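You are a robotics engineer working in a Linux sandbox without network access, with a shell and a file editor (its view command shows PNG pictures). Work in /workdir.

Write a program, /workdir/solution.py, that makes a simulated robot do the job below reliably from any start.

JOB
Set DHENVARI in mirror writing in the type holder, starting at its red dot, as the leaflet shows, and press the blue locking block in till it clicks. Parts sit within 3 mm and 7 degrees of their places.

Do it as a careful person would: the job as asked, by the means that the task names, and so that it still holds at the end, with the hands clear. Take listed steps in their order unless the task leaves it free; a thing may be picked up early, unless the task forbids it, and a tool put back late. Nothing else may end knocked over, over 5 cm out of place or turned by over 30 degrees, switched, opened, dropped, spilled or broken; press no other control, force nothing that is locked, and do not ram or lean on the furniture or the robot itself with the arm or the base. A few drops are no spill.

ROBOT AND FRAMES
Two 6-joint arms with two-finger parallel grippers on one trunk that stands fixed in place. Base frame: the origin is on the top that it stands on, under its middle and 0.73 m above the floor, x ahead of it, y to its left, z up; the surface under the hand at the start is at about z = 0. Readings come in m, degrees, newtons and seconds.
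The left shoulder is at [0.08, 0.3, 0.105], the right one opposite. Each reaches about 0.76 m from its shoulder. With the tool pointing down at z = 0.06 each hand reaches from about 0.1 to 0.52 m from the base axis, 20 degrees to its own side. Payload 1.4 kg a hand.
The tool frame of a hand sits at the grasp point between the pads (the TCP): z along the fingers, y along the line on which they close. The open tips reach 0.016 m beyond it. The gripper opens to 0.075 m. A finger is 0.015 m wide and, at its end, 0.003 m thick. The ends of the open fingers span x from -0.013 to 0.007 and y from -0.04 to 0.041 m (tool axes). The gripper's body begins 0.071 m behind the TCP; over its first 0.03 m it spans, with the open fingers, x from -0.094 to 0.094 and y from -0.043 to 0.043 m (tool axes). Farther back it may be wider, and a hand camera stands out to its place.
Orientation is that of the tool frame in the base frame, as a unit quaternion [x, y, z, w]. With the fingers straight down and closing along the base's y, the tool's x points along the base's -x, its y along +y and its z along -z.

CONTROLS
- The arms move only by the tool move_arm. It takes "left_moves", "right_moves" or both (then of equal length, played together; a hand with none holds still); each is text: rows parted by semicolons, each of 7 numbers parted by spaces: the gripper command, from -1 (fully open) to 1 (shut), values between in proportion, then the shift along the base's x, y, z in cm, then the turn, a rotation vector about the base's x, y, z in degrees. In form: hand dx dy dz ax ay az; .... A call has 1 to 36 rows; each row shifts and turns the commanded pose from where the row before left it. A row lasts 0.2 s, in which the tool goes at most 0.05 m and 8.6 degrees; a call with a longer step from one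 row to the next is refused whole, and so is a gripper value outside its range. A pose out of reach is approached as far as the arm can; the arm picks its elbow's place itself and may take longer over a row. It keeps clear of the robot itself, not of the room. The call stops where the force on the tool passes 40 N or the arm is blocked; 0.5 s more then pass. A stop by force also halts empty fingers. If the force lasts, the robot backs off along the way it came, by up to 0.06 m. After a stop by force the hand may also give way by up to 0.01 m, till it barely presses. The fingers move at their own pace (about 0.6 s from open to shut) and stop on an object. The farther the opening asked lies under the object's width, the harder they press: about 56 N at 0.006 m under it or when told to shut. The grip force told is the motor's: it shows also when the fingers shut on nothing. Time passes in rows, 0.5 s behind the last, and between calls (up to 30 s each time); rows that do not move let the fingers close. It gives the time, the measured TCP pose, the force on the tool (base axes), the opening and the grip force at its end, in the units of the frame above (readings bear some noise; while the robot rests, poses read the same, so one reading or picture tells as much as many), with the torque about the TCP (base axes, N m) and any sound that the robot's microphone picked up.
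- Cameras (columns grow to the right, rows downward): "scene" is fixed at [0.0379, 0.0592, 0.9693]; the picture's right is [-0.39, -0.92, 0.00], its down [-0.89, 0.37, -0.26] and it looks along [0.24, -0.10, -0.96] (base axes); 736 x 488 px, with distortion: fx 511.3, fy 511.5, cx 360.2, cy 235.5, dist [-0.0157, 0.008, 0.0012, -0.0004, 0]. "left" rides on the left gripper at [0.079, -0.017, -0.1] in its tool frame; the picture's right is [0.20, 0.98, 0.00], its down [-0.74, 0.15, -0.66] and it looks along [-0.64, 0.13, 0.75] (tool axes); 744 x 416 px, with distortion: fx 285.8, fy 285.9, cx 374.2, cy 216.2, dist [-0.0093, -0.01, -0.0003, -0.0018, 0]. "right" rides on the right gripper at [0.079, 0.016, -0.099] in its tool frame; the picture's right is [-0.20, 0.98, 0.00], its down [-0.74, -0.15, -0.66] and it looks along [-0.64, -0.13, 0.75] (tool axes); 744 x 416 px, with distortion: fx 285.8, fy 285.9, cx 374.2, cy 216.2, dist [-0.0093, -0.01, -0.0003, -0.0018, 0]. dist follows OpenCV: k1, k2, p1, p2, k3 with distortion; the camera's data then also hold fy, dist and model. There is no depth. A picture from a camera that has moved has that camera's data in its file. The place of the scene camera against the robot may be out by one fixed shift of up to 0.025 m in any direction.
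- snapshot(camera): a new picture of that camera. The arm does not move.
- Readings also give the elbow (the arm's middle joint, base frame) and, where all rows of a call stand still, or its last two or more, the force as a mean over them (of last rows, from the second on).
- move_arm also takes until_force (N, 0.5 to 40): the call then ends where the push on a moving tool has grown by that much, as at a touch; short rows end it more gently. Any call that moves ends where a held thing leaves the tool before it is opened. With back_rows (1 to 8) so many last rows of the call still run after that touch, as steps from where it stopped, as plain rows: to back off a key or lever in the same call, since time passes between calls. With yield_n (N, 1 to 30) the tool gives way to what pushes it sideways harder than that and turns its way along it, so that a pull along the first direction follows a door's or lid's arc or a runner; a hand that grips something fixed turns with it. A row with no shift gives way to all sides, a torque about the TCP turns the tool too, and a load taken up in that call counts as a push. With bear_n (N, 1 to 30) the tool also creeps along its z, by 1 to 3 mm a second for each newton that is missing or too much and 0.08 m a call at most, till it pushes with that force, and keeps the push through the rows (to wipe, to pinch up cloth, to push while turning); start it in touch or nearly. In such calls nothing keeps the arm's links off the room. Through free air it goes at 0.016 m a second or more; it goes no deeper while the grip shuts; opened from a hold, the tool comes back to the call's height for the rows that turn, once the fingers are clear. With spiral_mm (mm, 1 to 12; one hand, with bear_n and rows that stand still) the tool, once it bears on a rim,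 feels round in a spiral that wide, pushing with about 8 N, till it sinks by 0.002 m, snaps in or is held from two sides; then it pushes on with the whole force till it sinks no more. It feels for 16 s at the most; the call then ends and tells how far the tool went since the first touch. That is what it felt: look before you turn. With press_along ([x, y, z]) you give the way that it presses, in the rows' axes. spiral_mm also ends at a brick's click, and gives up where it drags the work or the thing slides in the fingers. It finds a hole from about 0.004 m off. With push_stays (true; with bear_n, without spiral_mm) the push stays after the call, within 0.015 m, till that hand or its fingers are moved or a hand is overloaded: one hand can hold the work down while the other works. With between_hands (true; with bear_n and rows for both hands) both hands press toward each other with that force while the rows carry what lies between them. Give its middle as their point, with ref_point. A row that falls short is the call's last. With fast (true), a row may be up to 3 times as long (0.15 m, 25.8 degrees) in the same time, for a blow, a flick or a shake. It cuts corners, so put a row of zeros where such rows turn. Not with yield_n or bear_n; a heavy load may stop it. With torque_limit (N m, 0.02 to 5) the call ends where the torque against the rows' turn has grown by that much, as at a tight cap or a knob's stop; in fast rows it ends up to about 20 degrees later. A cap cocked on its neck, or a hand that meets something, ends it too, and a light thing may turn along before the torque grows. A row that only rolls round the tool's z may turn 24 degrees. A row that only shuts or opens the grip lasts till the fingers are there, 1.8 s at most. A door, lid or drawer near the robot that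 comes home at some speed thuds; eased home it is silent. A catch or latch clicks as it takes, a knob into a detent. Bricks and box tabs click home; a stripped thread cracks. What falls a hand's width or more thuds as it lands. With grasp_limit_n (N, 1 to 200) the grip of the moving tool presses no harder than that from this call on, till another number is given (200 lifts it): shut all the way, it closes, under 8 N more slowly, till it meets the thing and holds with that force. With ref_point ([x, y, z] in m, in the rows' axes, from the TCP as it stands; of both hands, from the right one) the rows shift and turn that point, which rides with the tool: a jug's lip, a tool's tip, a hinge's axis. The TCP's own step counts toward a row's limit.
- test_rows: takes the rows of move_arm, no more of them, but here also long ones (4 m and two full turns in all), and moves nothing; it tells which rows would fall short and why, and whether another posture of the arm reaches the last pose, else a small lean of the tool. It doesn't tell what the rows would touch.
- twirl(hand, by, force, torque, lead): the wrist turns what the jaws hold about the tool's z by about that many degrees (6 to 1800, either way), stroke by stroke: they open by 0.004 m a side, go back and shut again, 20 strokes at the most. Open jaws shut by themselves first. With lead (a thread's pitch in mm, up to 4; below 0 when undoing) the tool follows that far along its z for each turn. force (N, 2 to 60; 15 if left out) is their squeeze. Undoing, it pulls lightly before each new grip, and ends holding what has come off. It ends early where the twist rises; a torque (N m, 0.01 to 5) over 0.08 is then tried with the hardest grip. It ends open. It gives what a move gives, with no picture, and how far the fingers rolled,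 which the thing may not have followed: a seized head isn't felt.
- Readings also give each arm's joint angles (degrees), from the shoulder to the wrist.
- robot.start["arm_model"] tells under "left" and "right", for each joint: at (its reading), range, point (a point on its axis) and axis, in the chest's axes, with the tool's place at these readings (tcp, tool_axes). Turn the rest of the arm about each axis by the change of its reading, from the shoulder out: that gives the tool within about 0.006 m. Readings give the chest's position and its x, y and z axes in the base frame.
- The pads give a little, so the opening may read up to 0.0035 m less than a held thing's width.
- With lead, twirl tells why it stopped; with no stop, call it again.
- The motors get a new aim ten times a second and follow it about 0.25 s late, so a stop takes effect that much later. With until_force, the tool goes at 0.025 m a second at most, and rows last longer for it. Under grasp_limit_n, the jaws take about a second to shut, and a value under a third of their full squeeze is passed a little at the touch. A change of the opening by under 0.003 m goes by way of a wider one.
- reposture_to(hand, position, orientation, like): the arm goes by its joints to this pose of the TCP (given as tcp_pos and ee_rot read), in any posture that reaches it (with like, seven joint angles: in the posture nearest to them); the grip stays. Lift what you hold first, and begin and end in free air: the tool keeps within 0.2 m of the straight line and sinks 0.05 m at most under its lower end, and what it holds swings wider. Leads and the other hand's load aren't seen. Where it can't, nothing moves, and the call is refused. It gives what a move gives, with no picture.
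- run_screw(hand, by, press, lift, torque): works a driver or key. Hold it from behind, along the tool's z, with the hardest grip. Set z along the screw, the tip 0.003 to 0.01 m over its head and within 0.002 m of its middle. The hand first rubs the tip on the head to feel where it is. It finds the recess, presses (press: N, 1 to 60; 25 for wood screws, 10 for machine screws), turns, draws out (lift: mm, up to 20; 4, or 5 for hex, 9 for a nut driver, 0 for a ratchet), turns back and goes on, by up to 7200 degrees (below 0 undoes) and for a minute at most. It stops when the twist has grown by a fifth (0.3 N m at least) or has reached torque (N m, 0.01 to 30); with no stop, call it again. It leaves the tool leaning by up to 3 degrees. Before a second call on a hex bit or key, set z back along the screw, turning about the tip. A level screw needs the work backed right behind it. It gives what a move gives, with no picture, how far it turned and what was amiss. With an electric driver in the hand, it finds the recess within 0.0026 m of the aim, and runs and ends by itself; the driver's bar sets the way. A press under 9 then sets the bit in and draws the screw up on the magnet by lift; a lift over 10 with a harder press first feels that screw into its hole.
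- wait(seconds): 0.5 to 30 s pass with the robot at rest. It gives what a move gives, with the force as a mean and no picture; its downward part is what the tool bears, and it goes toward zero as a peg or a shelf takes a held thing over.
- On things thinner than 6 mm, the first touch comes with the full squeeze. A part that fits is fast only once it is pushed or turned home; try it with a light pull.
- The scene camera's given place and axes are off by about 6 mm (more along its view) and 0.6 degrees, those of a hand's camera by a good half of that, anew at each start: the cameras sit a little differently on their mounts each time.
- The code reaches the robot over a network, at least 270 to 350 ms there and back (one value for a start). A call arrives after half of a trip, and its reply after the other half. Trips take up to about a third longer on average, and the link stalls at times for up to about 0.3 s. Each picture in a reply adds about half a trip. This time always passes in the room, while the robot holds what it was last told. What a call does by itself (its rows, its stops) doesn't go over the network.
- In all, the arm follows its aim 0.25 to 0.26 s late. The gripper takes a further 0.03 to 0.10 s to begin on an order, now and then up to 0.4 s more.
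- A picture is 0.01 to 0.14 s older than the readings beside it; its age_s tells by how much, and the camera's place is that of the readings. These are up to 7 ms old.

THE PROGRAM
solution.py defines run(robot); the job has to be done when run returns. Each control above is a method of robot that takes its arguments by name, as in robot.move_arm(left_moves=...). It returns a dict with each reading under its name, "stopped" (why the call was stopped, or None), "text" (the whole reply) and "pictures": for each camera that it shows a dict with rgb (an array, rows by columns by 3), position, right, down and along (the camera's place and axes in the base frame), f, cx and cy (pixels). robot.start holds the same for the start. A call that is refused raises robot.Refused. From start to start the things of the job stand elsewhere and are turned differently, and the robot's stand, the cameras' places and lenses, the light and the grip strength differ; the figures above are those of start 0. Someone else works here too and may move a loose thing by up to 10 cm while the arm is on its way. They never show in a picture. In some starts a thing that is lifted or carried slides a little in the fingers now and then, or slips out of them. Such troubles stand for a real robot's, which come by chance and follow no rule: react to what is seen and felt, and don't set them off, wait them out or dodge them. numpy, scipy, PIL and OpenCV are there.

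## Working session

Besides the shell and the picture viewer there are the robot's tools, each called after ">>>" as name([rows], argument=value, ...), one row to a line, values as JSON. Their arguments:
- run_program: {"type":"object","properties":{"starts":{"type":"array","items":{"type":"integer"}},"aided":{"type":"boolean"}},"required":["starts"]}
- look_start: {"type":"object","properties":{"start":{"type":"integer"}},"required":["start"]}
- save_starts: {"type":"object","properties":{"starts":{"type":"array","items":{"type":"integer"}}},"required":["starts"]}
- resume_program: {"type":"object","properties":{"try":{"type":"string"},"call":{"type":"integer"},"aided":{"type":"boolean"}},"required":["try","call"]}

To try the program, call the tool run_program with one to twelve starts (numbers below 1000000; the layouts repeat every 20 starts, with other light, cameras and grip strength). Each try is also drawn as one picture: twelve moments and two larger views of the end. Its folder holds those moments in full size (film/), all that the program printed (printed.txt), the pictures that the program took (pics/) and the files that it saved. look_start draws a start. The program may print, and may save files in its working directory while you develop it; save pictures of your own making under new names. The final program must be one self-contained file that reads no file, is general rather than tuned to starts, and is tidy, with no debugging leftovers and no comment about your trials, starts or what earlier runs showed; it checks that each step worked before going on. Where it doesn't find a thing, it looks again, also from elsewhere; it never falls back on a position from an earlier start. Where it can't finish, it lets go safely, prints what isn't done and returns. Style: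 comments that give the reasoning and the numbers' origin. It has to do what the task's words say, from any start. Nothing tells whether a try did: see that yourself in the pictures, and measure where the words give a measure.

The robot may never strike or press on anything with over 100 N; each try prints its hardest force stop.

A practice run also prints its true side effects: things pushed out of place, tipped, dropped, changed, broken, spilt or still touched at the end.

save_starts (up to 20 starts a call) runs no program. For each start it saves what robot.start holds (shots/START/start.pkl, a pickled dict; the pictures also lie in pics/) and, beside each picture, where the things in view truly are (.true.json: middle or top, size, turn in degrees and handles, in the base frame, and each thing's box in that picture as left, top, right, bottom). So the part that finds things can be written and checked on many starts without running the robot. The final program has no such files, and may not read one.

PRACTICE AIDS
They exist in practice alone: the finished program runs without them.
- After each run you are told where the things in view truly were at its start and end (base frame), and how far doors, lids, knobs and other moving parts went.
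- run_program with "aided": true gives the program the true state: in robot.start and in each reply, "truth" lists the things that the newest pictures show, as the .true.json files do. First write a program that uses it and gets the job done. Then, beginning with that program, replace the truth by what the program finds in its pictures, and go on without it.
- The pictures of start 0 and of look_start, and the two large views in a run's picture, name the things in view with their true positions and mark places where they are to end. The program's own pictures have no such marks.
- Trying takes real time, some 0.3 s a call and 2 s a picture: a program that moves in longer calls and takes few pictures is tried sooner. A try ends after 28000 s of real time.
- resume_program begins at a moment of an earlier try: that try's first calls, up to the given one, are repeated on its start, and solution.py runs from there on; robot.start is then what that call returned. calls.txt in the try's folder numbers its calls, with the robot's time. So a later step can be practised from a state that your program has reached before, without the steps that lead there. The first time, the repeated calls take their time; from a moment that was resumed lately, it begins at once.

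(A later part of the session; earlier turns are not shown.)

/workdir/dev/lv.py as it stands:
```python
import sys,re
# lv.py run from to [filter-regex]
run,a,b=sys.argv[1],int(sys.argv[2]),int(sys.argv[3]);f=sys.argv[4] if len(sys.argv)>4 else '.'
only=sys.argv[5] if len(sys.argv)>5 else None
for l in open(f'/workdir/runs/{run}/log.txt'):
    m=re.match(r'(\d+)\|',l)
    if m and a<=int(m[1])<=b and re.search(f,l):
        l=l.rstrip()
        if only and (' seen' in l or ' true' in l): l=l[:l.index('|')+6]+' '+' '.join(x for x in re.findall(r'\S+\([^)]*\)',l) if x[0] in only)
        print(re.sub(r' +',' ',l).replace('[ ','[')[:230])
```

View /workdir/start0/pics/000_scene.png

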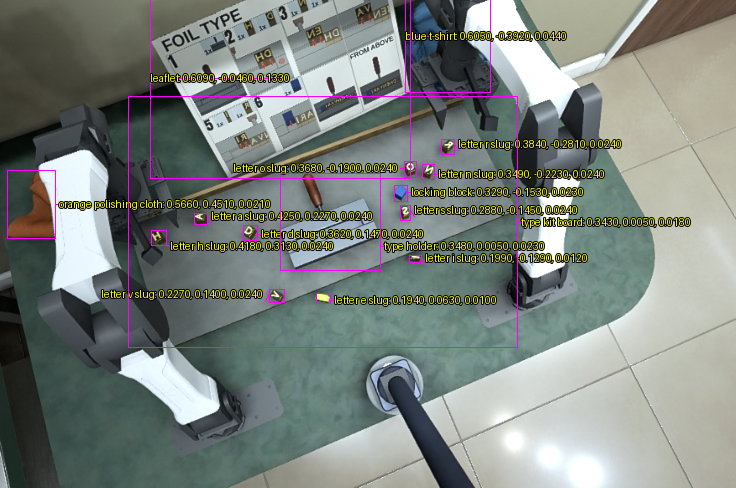

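```bash
cd /workdir; cat dev/t15.py dev/t16.py dev/lib.py dev/t10.py; python dev/lv.py 008_start10 200 420 'PLAN|SETBACK|examined|read|gripped|stopped|force|grasp miss'
```

```text
from lk import *
L=pickle.load(open('dev/l8a.pkl','rb'))+pickle.load(open('dev/l8b.pkl','rb'))
ims=[]
for run,calls in (('008_start7',(263,266,268)),('008_start11',(208,211)),('008_start0',(324,)),('008_start3',(68,76,79,81)),('008_start9',(340,342))):
    for c in calls:
        i=next(i for i,l in enumerate(L) if l['run']==run and l['call']==c);l=L[i];v=mkview(l)
        if l['held']: K=KINDS[l['held'][0]];P=Pose(*l['tool'])*Pose(*l['held'][1:])
        else:
            t=min((t for t in l['truth'] if 'slug' in t['name']),key=lambda t:norm(np.array(t['centre'])-l['org']-l['tool'][0]));K=KINDS[nm(t)];P=Pose(np.array(t['centre'])-l['org'],rot_z(t['yaw']*DEG))
        t=truth(l,K.name);e=(np.array(t['centre'])-l['org']-P.p)@l['tool'][1]*1e3
        ims.append(zoom(v,P.p,lambda im,w,k:drawpart(im,w,K,P,k=k),'%s %d %s'%(run[9:],c,e.round(1)),5,80,True))
mont(ims,4,'v/a.png')
from lk import *
def table(L):
  last=None;first=None
  for l in L:
    if not l['held']: first=None;continue
    t=truth(l,l['held'][0]) if l['held'][0]!='?' else min((t for t in l['truth'] if 'slug' in t['name']),key=lambda t:norm(np.array(t['centre'])-l['org']-l['tool'][0]))
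    T=Pose(*l['tool'])
    if first is None: first=Pose(*l['held'][1:]);print('\n%s %d %s'%(l['run'][4:],l['call'],l['held'][0]),end=' ')
    if t is None: print('[-]',end='');continue
    e=(T.inverse().apply(np.array(t['centre'])-l['org'])-first.p)*1e3
    print('[%.0f %.0f %.0f t%.0f]'%(*e,t['tilt']-np.degrees(np.arccos((T*first).R[2,2]))),end='')
if __name__=='__main__':
  L=pickle.load(open('dev/l8a.pkl','rb'))+pickle.load(open('dev/l8b.pkl','rb'))
  table(L)
import glob,pickle,sys,time
sys.path.insert(0,'/workdir/dev')
from mont import mont
for f in sorted(glob.glob('/workdir/src/*.py')): exec(compile(open(f).read(),f,'exec'))
np.set_printoptions(precision=2,suppress=True,linewidth=190)
def load(d):
    st,L=pickle.load(open(f'/workdir/runs/{d}/log.pkl','rb'))
    S=[dict(cam=e[1],pic=e[2]['pictures'][e[1]],truth=e[2].get('truth'),rd=e[3]) for e in L if e[0]=='snap']
    return st,L,S
def bgr(v): return np.ascontiguousarray(v.rgb[:,:,::-1])
def dline(im,v,a,b,col=(0,255,255),k=1):
    P=np.linspace(a,b,40);ok=((P-v.pose.p)@v.pose.R)[:,2]>0.03
    uv=(v.project(P[ok])+0.5)*k-0.5
    if len(uv)>1: cv2.polylines(im,[np.round(uv*16).astype(np.int32)],False,col,1,cv2.LINE_AA,4)
from lib import *
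import json
def log(*a): pass
class R0:
    def __init__(s,st): s.start=st
def truth_parts(i):
    T={}
    for c in('scene','left','right'):
        for t in json.load(open(f'/workdir/shots/{i}/pics/000_{c}.true.json'))['things']: T[t['name']]=t
    b=T['type kit board']['centre'];org=np.array([b[0]-.04,b[1],0]);P={}
    for n,t in T.items():
        if 'slug' in n or 'block' in n:
            k=BLOCK if 'block' in n else SLUGS[n[7].upper()];h=t['foot_top_z'][1]-t['foot_top_z'][0];c=np.array(t['centre'])-org
            if not t['tilt']: R=rot_z(t['yaw']*DEG)
            elif abs(h-.02)<.0011: R=rot_z(t['yaw']*DEG)@rot([np.pi/2,0,0])
            else: R=rot_z(t['yaw']*DEG+np.pi/2)@rot([np.pi/2,0,0])@rot_z(np.pi/2)
            if t['tilt'] and R[0,2]>0: R=rot_z(np.pi)@R
            c[2]=ground(c)+half_height(k,R);P[k.name]=Part(k,Pose(c,R))
    return org,P
if __name__=='__main__':
  for i in range(20):
    st=pickle.load(open(f'shots/{i}/start.pkl','rb'));org,P=truth_parts(i)
    arms=[Arm(R0(st),h) for h in HANDS]
    for a in arms: a.model.base=Pose(-org)
    y=-SLOT_HALF[1];out=[];t0=time.time();n=0
    for name in list('DHENVARI')+['block']:
        k=BLOCK if name=='block' else SLUGS[name];place=np.array([0,y+k.size[0]/2,SLOT_FLOOR+k.size[2]/2]);y+=k.size[0]
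        if name not in P: continue
        s=name[0]+('' if P[name].upright() else '~')+':'
        for it in range(6):
            r=plan_move(arms,Room(Pose(-org),[p for m,p in P.items() if m!=name]),P[name],place)
            if r is None: s+='FAIL';break
            g,goal=r;s+='%s%d%s'%(g.arm.hand[0],round(g.tilt/DEG),'n' if g.jaws<g.width+.01 else '');n+=1
            if goal is None: P[name]=Part(k,Pose(place,TYPE_AXES));break
            tilt=goal[2] if abs(goal[2]-g.tilt)<.1 else g.tilt-np.sign(g.tilt)*np.pi/2
            if tilt!=goal[2] and abs(tilt-goal[2])>.01: s+='^'
            P[name]=Part(k,put_pose(g.held,goal[0],goal[1],tilt)*g.held.pose);s+=','
        out.append(s)
    print(i,n,' '.join(out),'%.0fs'%(time.time()-t0))
208| PLAN A left 0 0. 0.03 0.016 (array([-65., 100., 12.]), 0, 0)
214| grasp miss [-0.8 -0.3 -1.2 -0. 0.3 1.8]
215| gripped A 0.016 0.0146
221| PLAN A left 1 0. 0.034 0.02 None
226| grasp miss [-1. 0.8 -0.4 0.2 0.2 1.9]
227| gripped A 0.02 0.0187
241| SETBACK R the left arm has no free way
248| examined ? [-116.5 -204.9 7. ] (array([0., 0., 0.]), array([-116.4, -205.5, 7. ]), array([-1., 0., 0.]), [np.float64(0.57), np.float64(0.66), np.float64(0.59)])
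248| read ? [1. 0.1 0. ] [-1. 0. 0.] [np.float64(0.0), np.float64(0.0), np.float64(0.0)]
248| PLAN ? right 2 0. 0.038 0.024 (array([-65., -100., 12.]), 0, 0)
253| grasp miss [-1.4 0.5 0.4 0.4 0.3 0.3]
254| gripped ? 0.024 0.0225
260| PLAN ? right 1 -41. 0.034 0.02 (array([-65., 0., 12.]), 150, 42)
265| grasp miss [-1.8 0.8 0.6 -0.1 0.6 -1.3]
266| gripped ? 0.02 0.0189
281| examined ? [-66.1 1.3 24. ] (array([0., 0., 0.]), array([-65.3, 2.3, 24. ]), array([0., 0., 1.]), [np.float64(0.66), np.float64(0.42), np.float64(0.64)])
281| read ? [0. 0. -1.] [0. 0. -1.] [np.float64(0.0), np.float64(0.0), np.float64(0.0)]
281| PLAN ? right 0 -41. 0.028 0.014 (array([-65., -300., 12.]), 270, 42)
287| grasp miss [-1.4 -2.4 1.2 -0.1 0.2 -4.1]
289| grasp miss [0.3 -0.2 1.2 0.2 -0. -2.5]
290| gripped ? 0.014 0.0133
296| PLAN ? right 0 41. 0.028 0.014 (array([-65., -200., 12.]), 90, -42)
301| grasp miss [-1.3 -1.2 -4.8 -0.3 -0. -0. ]
303| grasp miss [-1.6 -1.5 -5.1 -0.2 0.2 -0.2]
305| grasp miss [-2.3 -1.2 -4.5 -0.5 0.3 0. ]
307| EXTRA {'stops so far': '1, the hardest at 40 N', 'stopped in row 1 (right hand)': 'the force on the tool passed its limit at 40 N (the readings are from after the stop); the commanded pose is now the measured one'}
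307| play right 1 t 705.6 tcp [-66.3 -295.3 35.6] off [3.5 3.3 17.5 0.1 0.4 0.5] F [-0.8, 0.3, 0.6] op 0.0224 stopped in row 1 (right hand): the force on the tool passed its limit at 40 N (the readings are from after the stop); th
307| SETBACK R the right arm was stopped: stopped in row 1 (right hand): the force on the tool passed its limit at 40 N (the readings are from after the stop); the commanded pose is now the measured one
307| PLAN ? left 0 -41. 0.028 0.014 (array([-65., -150., 12.]), 180, 42)
311| SETBACK R it is no longer where it was
360| examined ? [37. -536.8 12. ] (array([0., 0., 0.]), array([36.2, -536.3, 12. ]), array([0., 0., 1.]), [np.float64(0.38), np.float64(0.71), np.float64(0.61)])
360| read ? [0. -0. -1.] [0. 0. -1.] [np.float64(0.0), np.float64(0.0), np.float64(0.0)]
360| PLAN ? right 0 -41. 0.028 0.014 (array([-20., -300., 12.]), 270, 42)
365| grasp miss [1.3 0.1 -0.6 0.2 -0.3 -9.8]
366| gripped ? 0.014 0.0128
380| examined ? [-18.7 -303.8 22. ] (array([0., 0., 0.]), array([-19. , -303.8, 22. ]), array([0., 1., 0.]), [np.float64(0.63), np.float64(0.72), np.float64(0.69)])
380| read R [0. 1. -0.] [-0. 1. -0.] [np.float64(0.82), np.float64(0.0), np.float64(0.0)]
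380| PLAN R right 0 41. 0.028 0.014 (array([-65., -100., 12.]), 90, -42)
385| grasp miss [-2.8 -1.3 -6.2 -0.1 0.3 -0.1]
387| grasp miss [-2.8 -1.3 -6. -0.3 0.9 -0.3]
389| grasp miss [-2.7 -1.2 -5.9 -0.4 1.4 -1.1]
391| gripped R 0.014 0.0132
397| PLAN R left 1 0. 0.034 0.02 None
403| grasp miss [-1.4 1.9 -0.4 0.2 -0. 2.6]
404| gripped R 0.02 0.019
416| PLAN I left 1 0. 0.034 0.02 None
```

```bash
cd /workdir; python dev/lv.py 008_start10 266 312 'play|seen|true|PLAN|miss|gripped|held|exam|read' '?R' | cut -c1-200; python dev/lv.py 008_start10 366 392 'play|seen|true|PLAN|miss|gripped|held' '?R' | cut -c1-200
```

```text
266| play right 1 t 578.1 tcp [-64.6 -106.7 28.4] off [0.1 0.4 0.8 0.2 -0. 0. ] F [0.9, 0.4, 0.6] op 0.0189
266| gripped ? 0.02 0.0189
267| play right 24 t 583.9 tcp [-71.6 2.8 84.8] off [0.3 -1.1 -2.8 0.3 1.3 -1.1] F [0.2, -7.1, -1.3] op 0.0189
268| held ? 0.00 0.78 [0.1 -0.4 1. 0. 1.6 -0. ] now [0. -0.4 12.8]
268| seen 
268| true R(-62 -2 75|148 t172)
269| play right 14 t 588.7 tcp [-72. 5.9 33.8] off [0.7 2. 1.8 -0.1 0.4 -0.4] F [-0.4, 2.0, 1.2] op 0.0189
270| play right 1 t 589.9 tcp [-72.1 5.9 33.8] off [0.6 2. 1.7 -0.1 0.4 -0.4] F [0.6, 1.9, 0.9] op 0.0344
271| play right 4 t 591.6 tcp [-71.9 2.5 74. ] off [0.8 -1.2 -7.2 -1. 0.5 -0.5] F [-0.7, -0.3, -2.0] op 0.0344
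272| seen ?(-64.6 2.5 24.0|-31 up|0.00 0.64)
272| true R(-65 3 24|150 t180)
273| play right 8 t 596.6 tcp [-58.9 -38.5 107.2] off [0.5 0.9 -2.8 -0.9 0.1 0.4] F [2.1, 6.9, 3.2] op 0.0752
274| seen ?(-65.3 3.4 24.0|150 up|0.00 0.70)
274| true R(-65 3 24|150 t180)
275| play right 6 t 599.8 tcp [-59.5 15. 83.5] off [-1.9 -2.8 1.4 -0.2 -0. -0.5] F [-4.0, -6.8, -2.4] op 0.0752
276| seen ?(-65.9 2.5 24.0|151 up|0.00 0.71)
276| true R(-65 3 24|150 t180)
277| play right 18 t 605.3 tcp [-72.6 -11.7 79.5] off [1.3 0.3 -2.7 -0.3 0.9 0. ] F [1.0, 0.9, 0.6] op 0.0752
278| seen ?(-62.9 1.4 24.0|150 up|0.00 0.71)
278| true R(-65 3 24|150 t180)
279| play right 17 t 610.5 tcp [-26.5 -480.9 111.8] off [-0.3 -3.5 -2.2 -0.1 0.2 -0. ] F [5.3, -2.1, 1.5] op 0.0752
280| play left 15 t 614.4 tcp [-46.9 -2.8 84.9] off [2.6 4.8 2.8 0.2 -0.3 0.6] F [-1.5, 2.4, -1.1] op 0.0747
281| seen ?(-66.1 1.3 24.0|149 up|0.00 0.73)
281| true R(-65 3 24|150 t180)
281| examined ? [-66.1 1.3 24. ] (array([0., 0., 0.]), array([-65.3, 2.3, 24. ]), array([0., 0., 1.]), [np.float64(0.66), np.float64(0.42), np.float64(0.64)])
281| read ? [0. 0. -1.] [0. 0. -1.] [np.float64(0.0), np.float64(0.0), np.float64(0.0)]
281| PLAN ? right 0 -41. 0.028 0.014 (array([-65., -300., 12.]), 270, 42)
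282| play left 15 t 648.8 tcp [-24.2 466.3 114.1] off [6.4 0.1 -0.4 0.1 -0.4 -1.1] F [4.6, 1.7, 1.3] op 0.0747
283| play right 16 t 652.9 tcp [-67.7 -3.6 79.1] off [1.2 0.2 -0.8 -0.5 0.3 -0.3] F [2.8, 3.4, 0.8] op 0.0379
284| seen ?(-64.6 3.5 24.0|148 [0. 0. -1.]|0.00 0.72)
284| true R(-65 3 24|150 t180)
285| play right 11 t 657.4 tcp [-67.7 -3.2 48.1] off [0.7 -0.7 -1.6 -0.5 0.1 -0.1] F [0.7, 1.0, 0.4] op 0.028
286| play right 12 t 660.6 tcp [-67.8 -1.5 30.4] off [0.6 1. 0.7 0.4 -0.3 0. ] F [-0.3, 0.0, 0.4] op 0.028
287| seen ?(-65.2 1.7 24.0|144 [0. 0. -1.]|0.00 0.65)
287| true R(-65 3 24|150 t180)
287| grasp miss [-1.4 -2.4 1.2 -0.1 0.2 -4.1]
288| play right 9 t 664. tcp [-69.6 -3.1 29.6] off [0.3 0.8 0.1 0.2 -0. 0.3] F [0.3, -0.3, -0.4] op 0.028
289| seen ?(-64.8 2.1 24.0|146 [0. 0. -1.]|0.00 0.67)
289| true R(-65 3 24|150 t180)
289| grasp miss [0.3 -0.2 1.2 0.2 -0. -2.5]
290| play right 1 t 666. tcp [-69.5 -3.1 29.5] off [0.5 0.8 0.2 0.2 -0. 0.3] F [0.3, 0.0, 0.4] op 0.0133
290| gripped ? 0.014 0.0133
291| play right 22 t 671.3 tcp [-65.8 -307.8 83.3] off [-0.8 -4.2 -1.7 -1.5 -1.4 0.5] F [0.6, 0.3, 1.0] op 0.0133
292| held ? 0.00 0.58 [-0.8 -0.3 1.1 -0. 2.6 -0. ] now [-3.1 -0.3 9.2]
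292| seen 
292| true R(-64 -305 77|1 t98)
293| play right 14 t 675.8 tcp [-66.3 -304.3 30.2] off [-1.6 -0.5 0.4 0.2 -0.6 -0.2] F [-0.4, 0.8, -1.3] op 0.0133
294| play right 1 t 676.8 tcp [-66.4 -304.3 30.3] off [-1.7 -0.5 0.5 0.1 -0.5 -0.2] F [1.2, -0.3, -0.2] op 0.0279
295| play right 4 t 678.5 tcp [-67.1 -304.1 78.8] off [-2.4 -0.4 -2.5 0.3 -0.3 -0.2] F [0.4, -0.3, -1.5] op 0.0279
296| seen ?(-65.6 -301.7 22.0|0 [-0. 1. 0.]|0.00 0.45)
296| true R(-66 -301 22|-1 t90)
296| PLAN ? right 0 41. 0.028 0.014 (array([-65., -200., 12.]), 90, -42)
297| play right 17 t 687.6 tcp [-68. -295.9 80.1] off [-2.4 1. -1.2 0.4 0.5 -1.2] F [1.5, -0.3, -0.1] op 0.0378
298| seen ?(-65.7 -300.7 22.0|-1 [0. 1. 0.]|0.00 0.72)
298| true R(-66 -301 22|-1 t90)
299| play right 11 t 691.5 tcp [-67.3 -295.1 48.7] off [-1.6 0.8 -1.1 0.4 0.3 -0.3] F [-0.5, -1.3, -0.2] op 0.0281
300| play right 12 t 694.7 tcp [-65.4 -294.4 34.7] off [0.3 1.5 4.9 0.5 0.1 -0.2] F [-0.5, 0.5, 5.3] op 0.0279
301| seen ?(-65.8 -300.6 22.0|-1 [0. 1. 0.]|0.00 0.68)
301| true R(-66 -301 22|-1 t90)
301| grasp miss [-1.3 -1.2 -4.8 -0.3 -0. -0. ]
302| play right 9 t 697.9 tcp [-65.3 -293.8 34.5] off [1.6 2.7 8.9 0.2 -0.1 0.1] F [1.2, 2.6, 10.2] op 0.0279
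303| seen ?(-65.8 -300.8 22.0|-1 [0. 1. 0.]|0.00 0.67)
303| true R(-66 -301 22|-1 t90)
303| grasp miss [-1.6 -1.5 -5.1 -0.2 0.2 -0.2]
304| play right 9 t 701.2 tcp [-64.5 -294. 33.4] off [3.4 4. 11.8 0.6 -0.2 0.4] F [0.6, 1.3, 13.7] op 0.0278
305| seen ?(-65.9 -300.6 22.0|-0 [0. 1. 0.]|0.00 0.68)
305| true R(-66 -301 22|-1 t90)
305| grasp miss [-2.3 -1.2 -4.5 -0.5 0.3 0. ]
306| play right 9 t 704.5 tcp [-64.6 -293.5 33.3] off [5.2 5. 15.2 0.6 -0.3 0.4] F [2.7, 3.1, 16.7] op 0.0278
307| EXTRA {'stops so far': '1, the hardest at 40 N', 'stopped in row 1 (right hand)': 'the force on the tool passed its limit at 40 N (the readings are from after the stop); the commanded pose is now
307| play right 1 t 705.6 tcp [-66.3 -295.3 35.6] off [3.5 3.3 17.5 0.1 0.4 0.5] F [-0.8, 0.3, 0.6] op 0.0224 stopped in row 1 (right hand): the force on the tool passed its limit at 40 N (the reading
307| SETBACK R the right arm was stopped: stopped in row 1 (right hand): the force on the tool passed its limit at 40 N (the readings are from after the stop); the commanded pose is now the measured o
307| PLAN ? left 0 -41. 0.028 0.014 (array([-65., -150., 12.]), 180, 42)
308| play right 12 t 713.3 tcp [-67.3 -293. 77.8] off [-1. 2.2 -3.6 0.6 -0.3 -0.3] F [-0.6, -0.8, -0.1] op 0.0129
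309| play right 14 t 717. tcp [-31. -478.4 114.7] off [-5. -1. 1.2 -0.3 0.6 0.8] F [-2.2, 3.0, -2.3] op 0.0129
310| play left 22 t 722.4 tcp [-58.5 -292.9 87.2] off [7.4 0.5 7.2 -0.7 -0.5 0.4] F [-1.8, 6.7, -1.4] op 0.0376
311| seen 
311| true 
312| play left 22 t 729.5 tcp [-22.4 465.9 113.7] off [8.6 -0.3 -1.1 -0.1 -0.8 -1.4] F [3.4, 2.0, 0.8] op 0.0376
366| play right 1 t 873.2 tcp [30.8 -532.5 19.1] off [-0.7 -2.5 1.4 -0.2 0.2 -0.1] F [0.4, -0.3, 0.4] op 0.0128
366| gripped ? 0.014 0.0128
367| play right 18 t 877.7 tcp [-18.3 -311.3 84.4] off [1.7 -5.9 -1.6 -1.3 -1.3 0.3] F [1.1, -1.6, -0.6] op 0.0128
368| held ? 0.00 0.53 [0.1 -0.4 0.5 -0. 1.6 0. ] now [-1.7 -0.4 10.5]
368| seen 
368| true R(-17 -307 78|180 t98)
369| play right 14 t 882.7 tcp [-19.2 -308.3 30.3] off [0.5 -2.6 0.4 0. -0.4 0.1] F [1.7, -1.7, -0.5] op 0.0128
370| play right 1 t 884. tcp [-19. -308.1 30.4] off [0.7 -2.4 0.5 0. -0.4 0.1] F [0.3, -1.2, 0.3] op 0.028
371| play right 4 t 885.6 tcp [-21.2 -306.8 78.3] off [-1.5 -1.2 -3. 0.4 0.3 0. ] F [-0.2, -1.3, -2.6] op 0.028
372| seen 
372| true R(-19 -303 22|177 t90)
373| play right 9 t 891.2 tcp [-3.8 -264.5 107.2] off [-1.6 -1.2 -2.8 0.9 1. 0.1] F [-1.0, -1.0, -2.7] op 0.0746
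374| seen ?(-19.0 -304.3 22.0|-3 [-0.1 -1. 0. ]|0.00 0.70)
374| true R(-19 -303 22|177 t90)
375| play right 7 t 894.7 tcp [-34. -302.2 83.4] off [1.4 -0. 1.3 1. 0.1 -0.1] F [4.3, -0.7, 1.2] op 0.0746
376| seen ?(-19.3 -304.5 22.0|-3 [-0.1 -1. 0. ]|0.00 0.73)
376| true R(-19 -303 22|177 t90)
377| play right 18 t 900.2 tcp [-0.9 -307.5 83.2] off [2.2 -0.9 1.1 -1. -0.8 -0.5] F [3.4, -0.8, 3.0] op 0.0746
378| seen ?(-19.0 -303.3 22.0|-2 [-0. -1. 0.]|0.00 0.75)
378| true R(-19 -303 22|177 t90)
379| play right 11 t 904.3 tcp [-19.6 -318.3 84.1] off [1.5 1.2 2. -0.1 0.3 0.8] F [2.8, 0.7, 1.0] op 0.0746
380| seen ?(-18.7 -303.8 22.0|-3 [-0. -1. 0.]|0.00 0.70)
380| true R(-19 -303 22|177 t90)
380| PLAN R right 0 41. 0.028 0.014 (array([-65., -100., 12.]), 90, -42)
381| play right 14 t 922.5 tcp [-21.1 -299.4 79.8] off [-2.1 -0.8 -1.5 0.8 -1.1 -0.7] F [-1.6, -2.6, 0.8] op 0.0374
382| seen R(-18.7 -302.2 22.0|178 [0. 1. -0.]|0.00 0.73)
382| true R(-19 -303 22|177 t90)
383| play right 11 t 926.4 tcp [-19. -296.9 49.1] off [-0.4 0.5 -0.7 -0.2 -0.6 0.1] F [1.3, 0.6, -0.6] op 0.0274
384| play right 12 t 929.6 tcp [-16.5 -296.2 35.4] off [2.1 1.2 5.5 0.1 -0.4 0.4] F [-0.5, 2.4, 5.4] op 0.0274
385| seen R(-18.8 -302.2 22.0|178 [0. 1. -0.]|0.00 0.70)
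385| true R(-19 -303 22|177 t90)
385| grasp miss [-2.8 -1.3 -6.2 -0.1 0.3 -0.1]
386| play right 9 t 932.9 tcp [-16.7 -294.7 34.7] off [4.3 2.9 10. 0.4 -1. 0.7] F [3.6, 2.6, 7.8] op 0.0274
387| seen R(-18.8 -302.2 22.0|178 [0. 1. -0.]|0.00 0.70)
387| true R(-19 -303 22|177 t90)
387| grasp miss [-2.8 -1.3 -6. -0.3 0.9 -0.3]
388| play right 9 t 936.2 tcp [-16.7 -295.6 35. ] off [6.6 3.5 14.4 0.5 -1.4 0.7] F [3.2, 3.7, 12.2] op 0.0273
389| seen R(-18.8 -302.0 22.0|178 [0. 1. -0.]|0.00 0.70)
389| true R(-19 -303 22|177 t90)
389| grasp miss [-2.7 -1.2 -5.9 -0.4 1.4 -1.1]
390| play right 9 t 939.4 tcp [-16.9 -295. 34.9] off [8.6 5. 18.7 0.7 -1.8 1. ] F [3.1, 1.0, 15.4] op 0.0272
391| play right 1 t 940.6 tcp [-21.7 -295.6 33.8] off [3.8 4.4 17.6 0.7 -0.1 0.6] F [2.3, 2.6, 15.6] op 0.0132
391| gripped R 0.014 0.0132
392| play right 17 t 945. tcp [-64. -112.8 90.3] off [1.1 -0.9 2.5 -0.8 -0.4 -0.4] F [1.4, 3.1, 1.5] op 0.0132
```

```bash
cd /workdir; for s in 0 1 2 3 4 5 6 7 8 9 10 11; do awk -v s=$s '/PLAN/ && (/ -?41\./ || / -?42\)/ || / -?38\./ || / -?27\./){print "start" s, $0; f=1; next} /PLAN/{f=0} f && (/grasp miss/ || /gripped/ || /play [a-z]+ 1[24] /){print "    " $0}' runs/008_start$s/log.txt | sed 's/  */ /g' | cut -c1-150; done | head -120
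```

```text
start0 129| PLAN E left 2 -27. 0.038 0.024 (array([-125., 100., 0.]), 270, -27)
 133| play left 12 t 302.4 tcp [-110.7 61.4 37.8] off [ 1.2 0.7 -0.3 0. 0.1 0. ] F [-1.8, 1.9, -1.3] op 0.0381 
 134| play left 12 t 305.7 tcp [-110.4 59.5 25.1] off [ 1.5 -1.2 7. -0.7 -0.6 -0.1] F [-2.3, 1.5, 4.9] op 0.0381 
 135| grasp miss [-0.8 0.8 -7.2 0.7 0.6 -6.8]
 137| grasp miss [-0.8 0.9 -6.8 0.9 1. -6.7]
 139| grasp miss [ 0.2 1.7 -6. 1.1 1.6 -6.4]
 141| gripped E 0.024 0.0224
 142| play left 14 t 321.2 tcp [-123. 102.2 91.2] off [ 2. -1.8 1.1 -0.1 -0.7 0.4] F [1.0, -2.2, 1.4] op 0.0224 
 144| play left 14 t 325.6 tcp [-124.4 103.9 20. ] off [ 0.2 0.1 2. 0.1 -0.4 -0.1] F [-1.7, 0.7, 1.4] op 0.0224 
start0 170| PLAN E right 0 41. 0.027 0.013 (array([-65., 0., 12.]), 0, -42)
 171| play right 14 t 405.8 tcp [-67.9 3.3 83.6] off [ 0.7 2.6 2.3 1.7 0.4 -0.9] F [-0.3, 4.9, 1.9] op 0.0372 
 174| play right 12 t 413.3 tcp [-68.9 0.9 30.7] off [-0.3 0.2 0.9 0.3 0.1 -0.1] F [-0.8, -0.2, -0.9] op 0.027 
 175| grasp miss [-0.6 0.3 -1.5 -0.1 -0.1 0.9]
 176| gripped E 0.013 0.0117
 179| play right 14 t 425.7 tcp [-77.3 2.7 30.2] off [-1.1 2.2 3. 0.4 0.4 0.1] F [0.4, 0.2, 1.7] op 0.0117 
start1 176| PLAN N right 0 -41. 0.029 0.015 (array([-65., 0., 12.]), 150, 42)
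 177| play left 14 t 417.3 tcp [-30.5 468.9 112.2] off [ 4.4 0.8 -1.7 0.2 0. -0.1] F [1.1, 0.1, -1.3] op 0.0284 
 181| play right 12 t 431.9 tcp [-71. 2.6 29. ] off [ 1.2 1. 0.4 0.5 0.1 -0.1] F [0.5, 0.9, -1.1] op 0.0287 
 182| grasp miss [-1.5 -0.5 1.2 -0.5 0.2 -1.7]
 183| gripped N 0.015 0.0145
 186| play right 14 t 443.5 tcp [-67.6 3. 31.4] off [ 1.6 0.4 1.4 0. -0. -0.2] F [1.2, -0.3, -0.5] op 0.0145 
start3 62| PLAN D right 1 -27. 0.028 0.02 None
 67| play right 12 t 136.5 tcp [-101.5 35.6 30.4] off [-0.5 -1.1 1.8 0.1 -0.1 -0. ] F [-0.8, -2.7, -0.6] op 0.028 
start4 150| PLAN E left 1 -27. 0.027 0.02 (array([ 70., -100., 12.]), 0, -27)
 151| play left 14 t 318.5 tcp [ 142.1 -136.3 89.2] off [-3.4 -0.5 7.6 -0.4 -0.4 -0.8] F [-5.6, 5.4, -1.8] op 0.0371 
 154| play left 12 t 326. tcp [ 144.6 -135.6 48.7] off [-0.6 -1.6 7.1 -0.7 -0.7 -0.1] F [-0.2, 0.6, 1.6] op 0.027 
 155| grasp miss [ 1.3 0.3 -6.8 0.8 0.7 -1.2]
 157| grasp miss [ 1.1 0.7 -6.4 0.6 0.9 -3. ]
 159| grasp miss [ 0.8 0.5 -6.3 0.7 0.9 -2.1]
 161| gripped E 0.02 0.0189
 162| play left 12 t 341.3 tcp [ 59.3 -98.6 97.2] off [-0.4 1.3 -4.4 0.4 0.8 0. ] F [3.7, -4.4, 1.2] op 0.0189 
 164| play left 14 t 347. tcp [ 56.7 -99.4 49.9] off [-0.9 1.6 1.5 0. 0.2 0.2] F [-2.0, 1.2, -0.7] op 0.0189 
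start4 263| PLAN R right 1 -27. 0.034 0.02 None
 264| play left 12 t 569.9 tcp [-15.5 357. 109.4] off [ 1.3 -2.6 -2.1 -0.1 0.3 -0.7] F [-0.9, -1.7, -1.9] op 0.032 
 265| play right 12 t 573.3 tcp [ 112.5 -294.7 85.4] off [-0. -0.6 3.8 0.7 -0.3 0.1] F [-0.6, -1.8, 1.6] op 0.0442 
 268| play right 12 t 580.6 tcp [ 112.6 -293.5 41.4] off [-0.1 -0.1 0.8 0.2 -0.1 -0.2] F [0.4, 0.0, 0.8] op 0.0343 
 269| grasp miss [ 0.1 -1.3 0.4 -0.1 0.1 -1.2]
 270| gripped R 0.02 0.0188
 273| play right 12 t 592.4 tcp [ 0. 31.1 65.7] off [-0.9 -2.3 -3.3 -0.8 0.4 -0.3] F [-1.9, -2.8, -1.3] op 0.0188 
start4 324| PLAN block right 0 41. 0.032 0.018 (array([-65., -50., 12.]), 60, -42)
 328| play right 12 t 754. tcp [-67. -94.2 29.7] off [ 1.2 1.1 -0.1 0.3 -0.1 -0.1] F [-0.9, -2.6, -0.5] op 0.0324 
 329| grasp miss [-0.4 -3. -0.2 -0.6 0.1 -0.3]
 330| gripped block 0.018 0.0171
 333| play right 14 t 768.3 tcp [-70.4 -60.2 30.3] off [ 0.2 -1.1 0.8 -0.3 -0.3 -0.2] F [-1.4, 0.5, -0.4] op 0.0171 
start5 363| PLAN block left 1 -27. 0.034 0.02 None
 364| play left 12 t 806.1 tcp [-72.8 44.4 83.3] off [ 0.4 -0.6 1.7 0.5 0.8 -0.2] F [2.5, -0.8, 1.4] op 0.0434 
 367| play left 12 t 816.2 tcp [-73. 44.4 41.4] off [ 0.1 0.1 0.7 0.2 -0.1 -0.1] F [-1.0, -0.6, -0.1] op 0.0338 
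 368| grasp miss [ 0.8 1. -0.6 -0.2 0.1 0.2]
 369| gripped block 0.02 0.0186
 382| play left 12 t 849.4 tcp [-3.6 63.7 91.4] off [ 4.7 -0.4 -5.8 0.1 -0.5 -0.2] F [0.9, 0.7, -0.7] op 0.0186 
 385| play left 14 t 862.1 tcp [-74.5 46. 41.9] off [-2. 0.8 0.2 -0.1 0.6 -0.3] F [-0.9, 0.0, -0.6] op 0.0186 
start6 129| PLAN ? left 0 -41. 0.028 0.014 (array([ 25., 300., 12.]), 90, 42)
 133| play left 12 t 333.6 tcp [-126. 100. 17.9] off [ 0.7 -0.8 0.2 -0.3 -0.1 -0.1] F [0.4, -1.7, 0.0] op 0.0276 
 134| grasp miss [ 4.2 -0.3 0.3 0.3 0.2 12.1]
 136| grasp miss [ 1.3 0.8 0.2 0.4 0.1 13.4]
 137| gripped ? 0.014 0.0139
 140| play left 14 t 350.1 tcp [ 25.1 308.3 30.3] off [ 0.1 0.2 1.6 0.3 -0.2 0. ] F [0.6, 1.2, 0.4] op 0.0139 
start6 143| PLAN ? left 1 -41. 0.034 0.02 (array([-65., 100., 12.]), 180, 42)
 146| play left 12 t 367.2 tcp [-70.5 -2.6 48.3] off [ 1.2 0. -0.2 -0.1 0. 0.3] F [0.5, 1.2, -1.1] op 0.034 
 147| play left 12 t 370.4 tcp [-70.6 -2.3 29.1] off [ 1.2 0.3 0.6 -0.2 -0.2 0.2] F [-0.2, -3.1, -0.7] op 0.034 
start6 148| PLAN ? right 1 -41. 0.034 0.02 (array([-65., 100., 12.]), 180, 42)
 153| play right 12 t 395.9 tcp [-71.2 -2.1 29.8] off [ 0.4 0.5 1.3 0.4 -0.2 -0. ] F [0.0, 1.7, 0.4] op 0.0339 
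 154| grasp miss [-2.5 -0.3 -2.1 -0. 0.4 -2. ]
 156| grasp miss [ 0.5 0.3 0.5 0. 0.2 -1.8]
 157| gripped ? 0.02 0.0185
 160| play right 14 t 411.4 tcp [-75.7 101.7 35.4] off [ 0.1 1.7 3.8 0.8 0.2 -0.2] F [-0.4, 4.9, 1.1] op 0.0185 
start7 167| PLAN N right 1 -27. 0.034 0.02 None
 171| play right 12 t 351.5 tcp [ 64.7 -299.9 40.8] off [ 0. -0.1 0.2 0.1 -0.1 -0.4] F [0.7, -0.3, 0.5] op 0.0339 
 172| grasp miss [-0.3 -0.1 0.3 -0.1 0.3 -0.9]
 173| gripped N 0.02 0.019
 176| play right 12 t 362.8 tcp [ 0.4 -11.9 66.4] off [-0.5 -1.1 -2.8 -0.6 0.2 -0. ] F [-2.0, -1.8, -2.1] op 0.0188 
start8 160| PLAN N left 1 -27. 0.034 0.02 None
 164| play left 12 t 343. tcp [ 44.6 -267.5 43.4] off [ 0.3 -1.2 2.8 -0.5 -0.2 0. ] F [-1.0, 1.0, 0.1] op 0.0339 
 165| grasp miss [ 0.6 2. -2.4 0.5 0.2 2. ]
 167| grasp miss [-0.1 0.6 -0.1 0.4 0.2 2.7]
 168| gripped N 0.02 0.0187
 171| play left 12 t 359.1 tcp [ 1.5 -2. 70.6] off [ 0.5 1. 0.6 -0.1 -0.4 0. ] F [-1.9, 0.5, -0.9] op 0.0187 
start8 180| PLAN V right 1 -27. 0.034 0.02 None
 185| play right 12 t 393. tcp [ 95.5 -340.9 40.3] off [ 0.5 -1.1 -0.3 -0.1 -0.1 -0.1] F [0.4, -0.5, -0.3] op 0.034 
 186| grasp miss [ 1.3 1.5 -0.6 0.1 0.3 2.6]
 187| gripped V 0.02 0.0189
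 190| play right 12 t 404.7 tcp [ 0.6 -1.1 66.8] off [-0.4 -2. -4.7 -0.7 0.1 -0.4] F [5.4, 8.3, 1.1] op 0.0189 
start8 278| PLAN block left 1 -27. 0.034 0.02 None
 282| play left 12 t 617.8 tcp [ -12.9 -310.7 41.1] off [-1.4 1.7 0.5 0. 0.3 0. ] F [-2.4, 4.6, -1.9] op 0.0339 
 283| grasp miss [ 2.7 -1.5 -0.2 -0.1 -0.2 2.5]
 285| grasp miss [-0.2 2.2 -5.3 0.3 0.1 1.7]
 287| grasp miss [ 0.9 -0.9 2. -0.2 -0.2 1.7]
 289| gripped block 0.02 0.019
start10 99| PLAN H right 1 -27. 0.034 0.02 None
 103| play right 12 t 211. tcp [-78.3 161.3 40.8] off [ 0.7 0.4 0.2 0.2 -0.1 0.2] F [2.0, 7.0, 1.6] op 0.0338 
 104| grasp miss [ 0.4 -0. 0.6 0. 0. 0.1]
 105| gripped H 0.02 0.019
 108| play right 12 t 221.3 tcp [ -0.1 -41.6 69.9] off [-0.6 0.1 -0.7 -0.1 -0.1 0.2] F [0.3, 0.1, -2.0] op 0.019 
start10 260| PLAN ? right 1 -41. 0.034 0.02 (array([-65., 0., 12.]), 150, 42)
 264| play right 12 t 576.2 tcp [ -64. -106. 29.] off [ 0.9 0.3 0.6 0.3 -0.3 -0.1] F [0.2, 0.5, -0.2] op 0.0337 
 265| grasp miss [-1.8 0.8 0.6 -0.1 0.6 -1.3]
 266| gripped ? 0.02 0.0189
 269| play right 14 t 588.7 tcp [-72. 5.9 33.8] off [ 0.7 2. 1.8 -0.1 0.4 -0.4] F [-0.4, 2.0, 1.2] op 0.0189 
start10 281| PLAN ? right 0 -41. 0.028 0.014 (array([ -65., -300., 12.]), 270, 42)
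 286| play right 12 t 660.6 tcp [-67.8 -1.5 30.4] off [ 0.6 1. 0.7 0.4 -0.3 0. ] F [-0.3, 0.0, 0.4] op 0.028 
 287| grasp miss [-1.4 -2.4 1.2 -0.1 0.2 -4.1]
 289| grasp miss [ 0.3 -0.2 1.2 0.2 -0. -2.5]
 290| gripped ? 0.014 0.0133
 293| play right 14 t 675.8 tcp [ -66.3 -304.3 30.2] off [-1.6 -0.5 0.4 0.2 -0.6 -0.2] F [-0.4, 0.8, -1.3] op 0.0133 
start10 296| PLAN ? right 0 41. 0.028 0.014 (array([ -65., -200., 12.]), 90, -42)
 300| play right 12 t 694.7 tcp [ -65.4 -294.4 34.7] off [ 0.3 1.5 4.9 0.5 0.1 -0.2] F [-0.5, 0.5, 5.3] op 0.0279 
 301| grasp miss [-1.3 -1.2 -4.8 -0.3 -0. -0. ]
 303| grasp miss [-1.6 -1.5 -5.1 -0.2 0.2 -0.2]
 305| grasp miss [-2.3 -1.2 -4.5 -0.5 0.3 0. ]
start10 307| PLAN ? left 0 -41. 0.028 0.014 (array([ -65., -150., 12.]), 180, 42)
 308| play right 12 t 713.3 tcp [ -67.3 -293. 77.8] off [-1. 2.2 -3.6 0.6 -0.3 -0.3] F [-0.6, -0.8, -0.1] op 0.0129 
 309| play right 14 t 717. tcp [ -31. -478.4 114.7] off [-5. -1. 1.2 -0.3 0.6 0.8] F [-2.2, 3.0, -2.3] op 0.0129 
 330| play left 14 t 767. tcp [ 94.7 259.7 110.8] off [ 2.6 -2.1 0.8 -0.3 -0.5 -0.7] F [0.7, -1.4, 0.7] op 0.0747 
 359| play right 12 t 830.5 tcp [ 14.4 -545.7 82.9] off [-3.2 -3.3 0.8 -0.4 1.2 -0.2] F [5.5, -3.8, 2.4] op 0.075 
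start10 360| PLAN ? right 0 -41. 0.028 0.014 (array([ -20., -300., 12.]), 270, 42)
 364| play right 12 t 871.4 tcp [ 30.3 -532.9 19.1] off [-1.1 -2.9 1.4 -0.2 0.2 -0.2] F [1.0, -1.1, -1.3] op 0.0278 
 365| grasp miss [ 1.3 0.1 -0.6 0.2 -0.3 -9.8]
 366| gripped ? 0.014 0.0128
 369| play right 14 t 882.7 tcp [ -19.2 -308.3 30.3] off [ 0.5 -2.6 0.4 0. -0.4 0.1] F [1.7, -1.7, -0.5] op 0.0128 
start10 380| PLAN R right 0 41. 0.028 0.014 (array([ -65., -100., 12.]), 90, -42)
```

```bash
cd /workdir; ls runs/008_start10 runs/008_start10/film; python -c "
from PIL import Image;import glob
for f in sorted(glob.glob('runs/008_start10/film/*')): print(f,Image.open(f).size)"; cat dev/fing.py; cat dev/crop.py dev/mont.py
```

```text
runs/008_start10:
calls.txt
film
film.png
log.txt
pics
printed.txt
rec.pkl
solution.py

runs/008_start10/film:
00_0s.png
01_40s.png
02_83s.png
03_113s.png
04_167s.png
05_237s.png
06_337s.png
07_474s.png
08_688s.png
09_812s.png
10_974s.png
11_1119s.png
runs/008_start10/film/00_0s.png (640, 400)
runs/008_start10/film/01_40s.png (640, 400)
runs/008_start10/film/02_83s.png (640, 400)
runs/008_start10/film/03_113s.png (640, 400)
runs/008_start10/film/04_167s.png (640, 400)
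runs/008_start10/film/05_237s.png (640, 400)
runs/008_start10/film/06_337s.png (640, 400)
runs/008_start10/film/07_474s.png (640, 400)
runs/008_start10/film/08_688s.png (640, 400)
runs/008_start10/film/09_812s.png (640, 400)
runs/008_start10/film/10_974s.png (640, 400)
runs/008_start10/film/11_1119s.png (640, 400)
from fit2 import *
st,L,S=load('005_start11')
def hulls(op):
    out=[]
    for sg in(-1,1):
        pts=[]
        for z,x0,x1,t in((0.016,-.005,.003,.002),(0.0,-.012,.006,.006),(-.03,-.04,.007,.016),(-.052,-.08,.007,.027),(-.066,-.09,.007,.027)):
            pts+=[(x,sg*(op/2+y),z) for x in(x0,x1) for y in(0,t)]
        out.append(np.array(pts))
    out.append(np.array([(x,y,z) for x in(-.09,.008) for y in(-.05,.05) for z in(-.062,-.1)]))
    return out
ims=[]
for i in(4,5,8,9,12,13):
    s=S[i];h=s['cam'];c=Cam(s['pic']);mt,mR=mount(h);c.t=mt+([-.0042,.0014,-.004] if h=='right' else [-.003,.0012,0]);c.R=mR
    im=bgr(s['pic']);im=(255*(im/255)**0.6).astype(np.uint8)
    for H in hulls(s['rd'][h+'_opening']):
        cv2.polylines(im,[cv2.convexHull(c.proj(H).astype(np.int32))],True,(0,255,255))
    ims.append(im[130:,60:700])
mont(ims,2,'v/a.png',1.25)
import cv2,sys,numpy as np
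sys.path.insert(0,'/workdir/dev')
from mont import mont
# crop.py cols scale x0 y0 x1 y1 files
c,s=int(sys.argv[1]),float(sys.argv[2]);x0,y0,x1,y1=map(int,sys.argv[3:7])
ims=[]
for f in sys.argv[7:]:
    i=cv2.resize(cv2.imread(f)[y0:y1,x0:x1],None,fx=s,fy=s,interpolation=cv2.INTER_CUBIC);cv2.putText(i,f.split('/')[-3][-7:]+' '+f.split('/')[-1][:-4],(4,18),0,0.6,(0,255,255),2);ims.append(i)
mont(ims,c,'v/a.png',1)
import cv2,numpy as np,sys
def mont(ims,cols,out,scale=1):
    ims=[cv2.resize(i,None,fx=scale,fy=scale,interpolation=cv2.INTER_AREA if scale<1 else cv2.INTER_CUBIC) for i in ims]
    h=max(i.shape[0] for i in ims);w=max(i.shape[1] for i in ims)
    rows=(len(ims)+cols-1)//cols
    M=np.zeros((rows*h,cols*w,3),np.uint8)
    for k,i in enumerate(ims):
        if i.ndim==2: i=cv2.cvtColor(i,cv2.COLOR_GRAY2BGR)
        M[k//cols*h:k//cols*h+i.shape[0],k%cols*w:k%cols*w+i.shape[1]]=i
    cv2.imwrite(out,M)
if __name__=='__main__':
    ims=[]
    for f in sys.argv[3:]:
        i=cv2.imread(f); cv2.putText(i,f.split('/')[-1][:-4],(4,18),0,0.6,(0,255,255),2); ims.append(i)
    mont(ims,int(sys.argv[1]),'v/a.png',float(sys.argv[2]))
```

```bash
cd /workdir; python dev/mont.py 2 1.2 runs/008_start10/film/08_688s.png runs/008_start10/film/07_474s.png runs/008_start10/film/05_237s.png runs/008_start10/film/06_337s.png
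```

```text
(no output)
```

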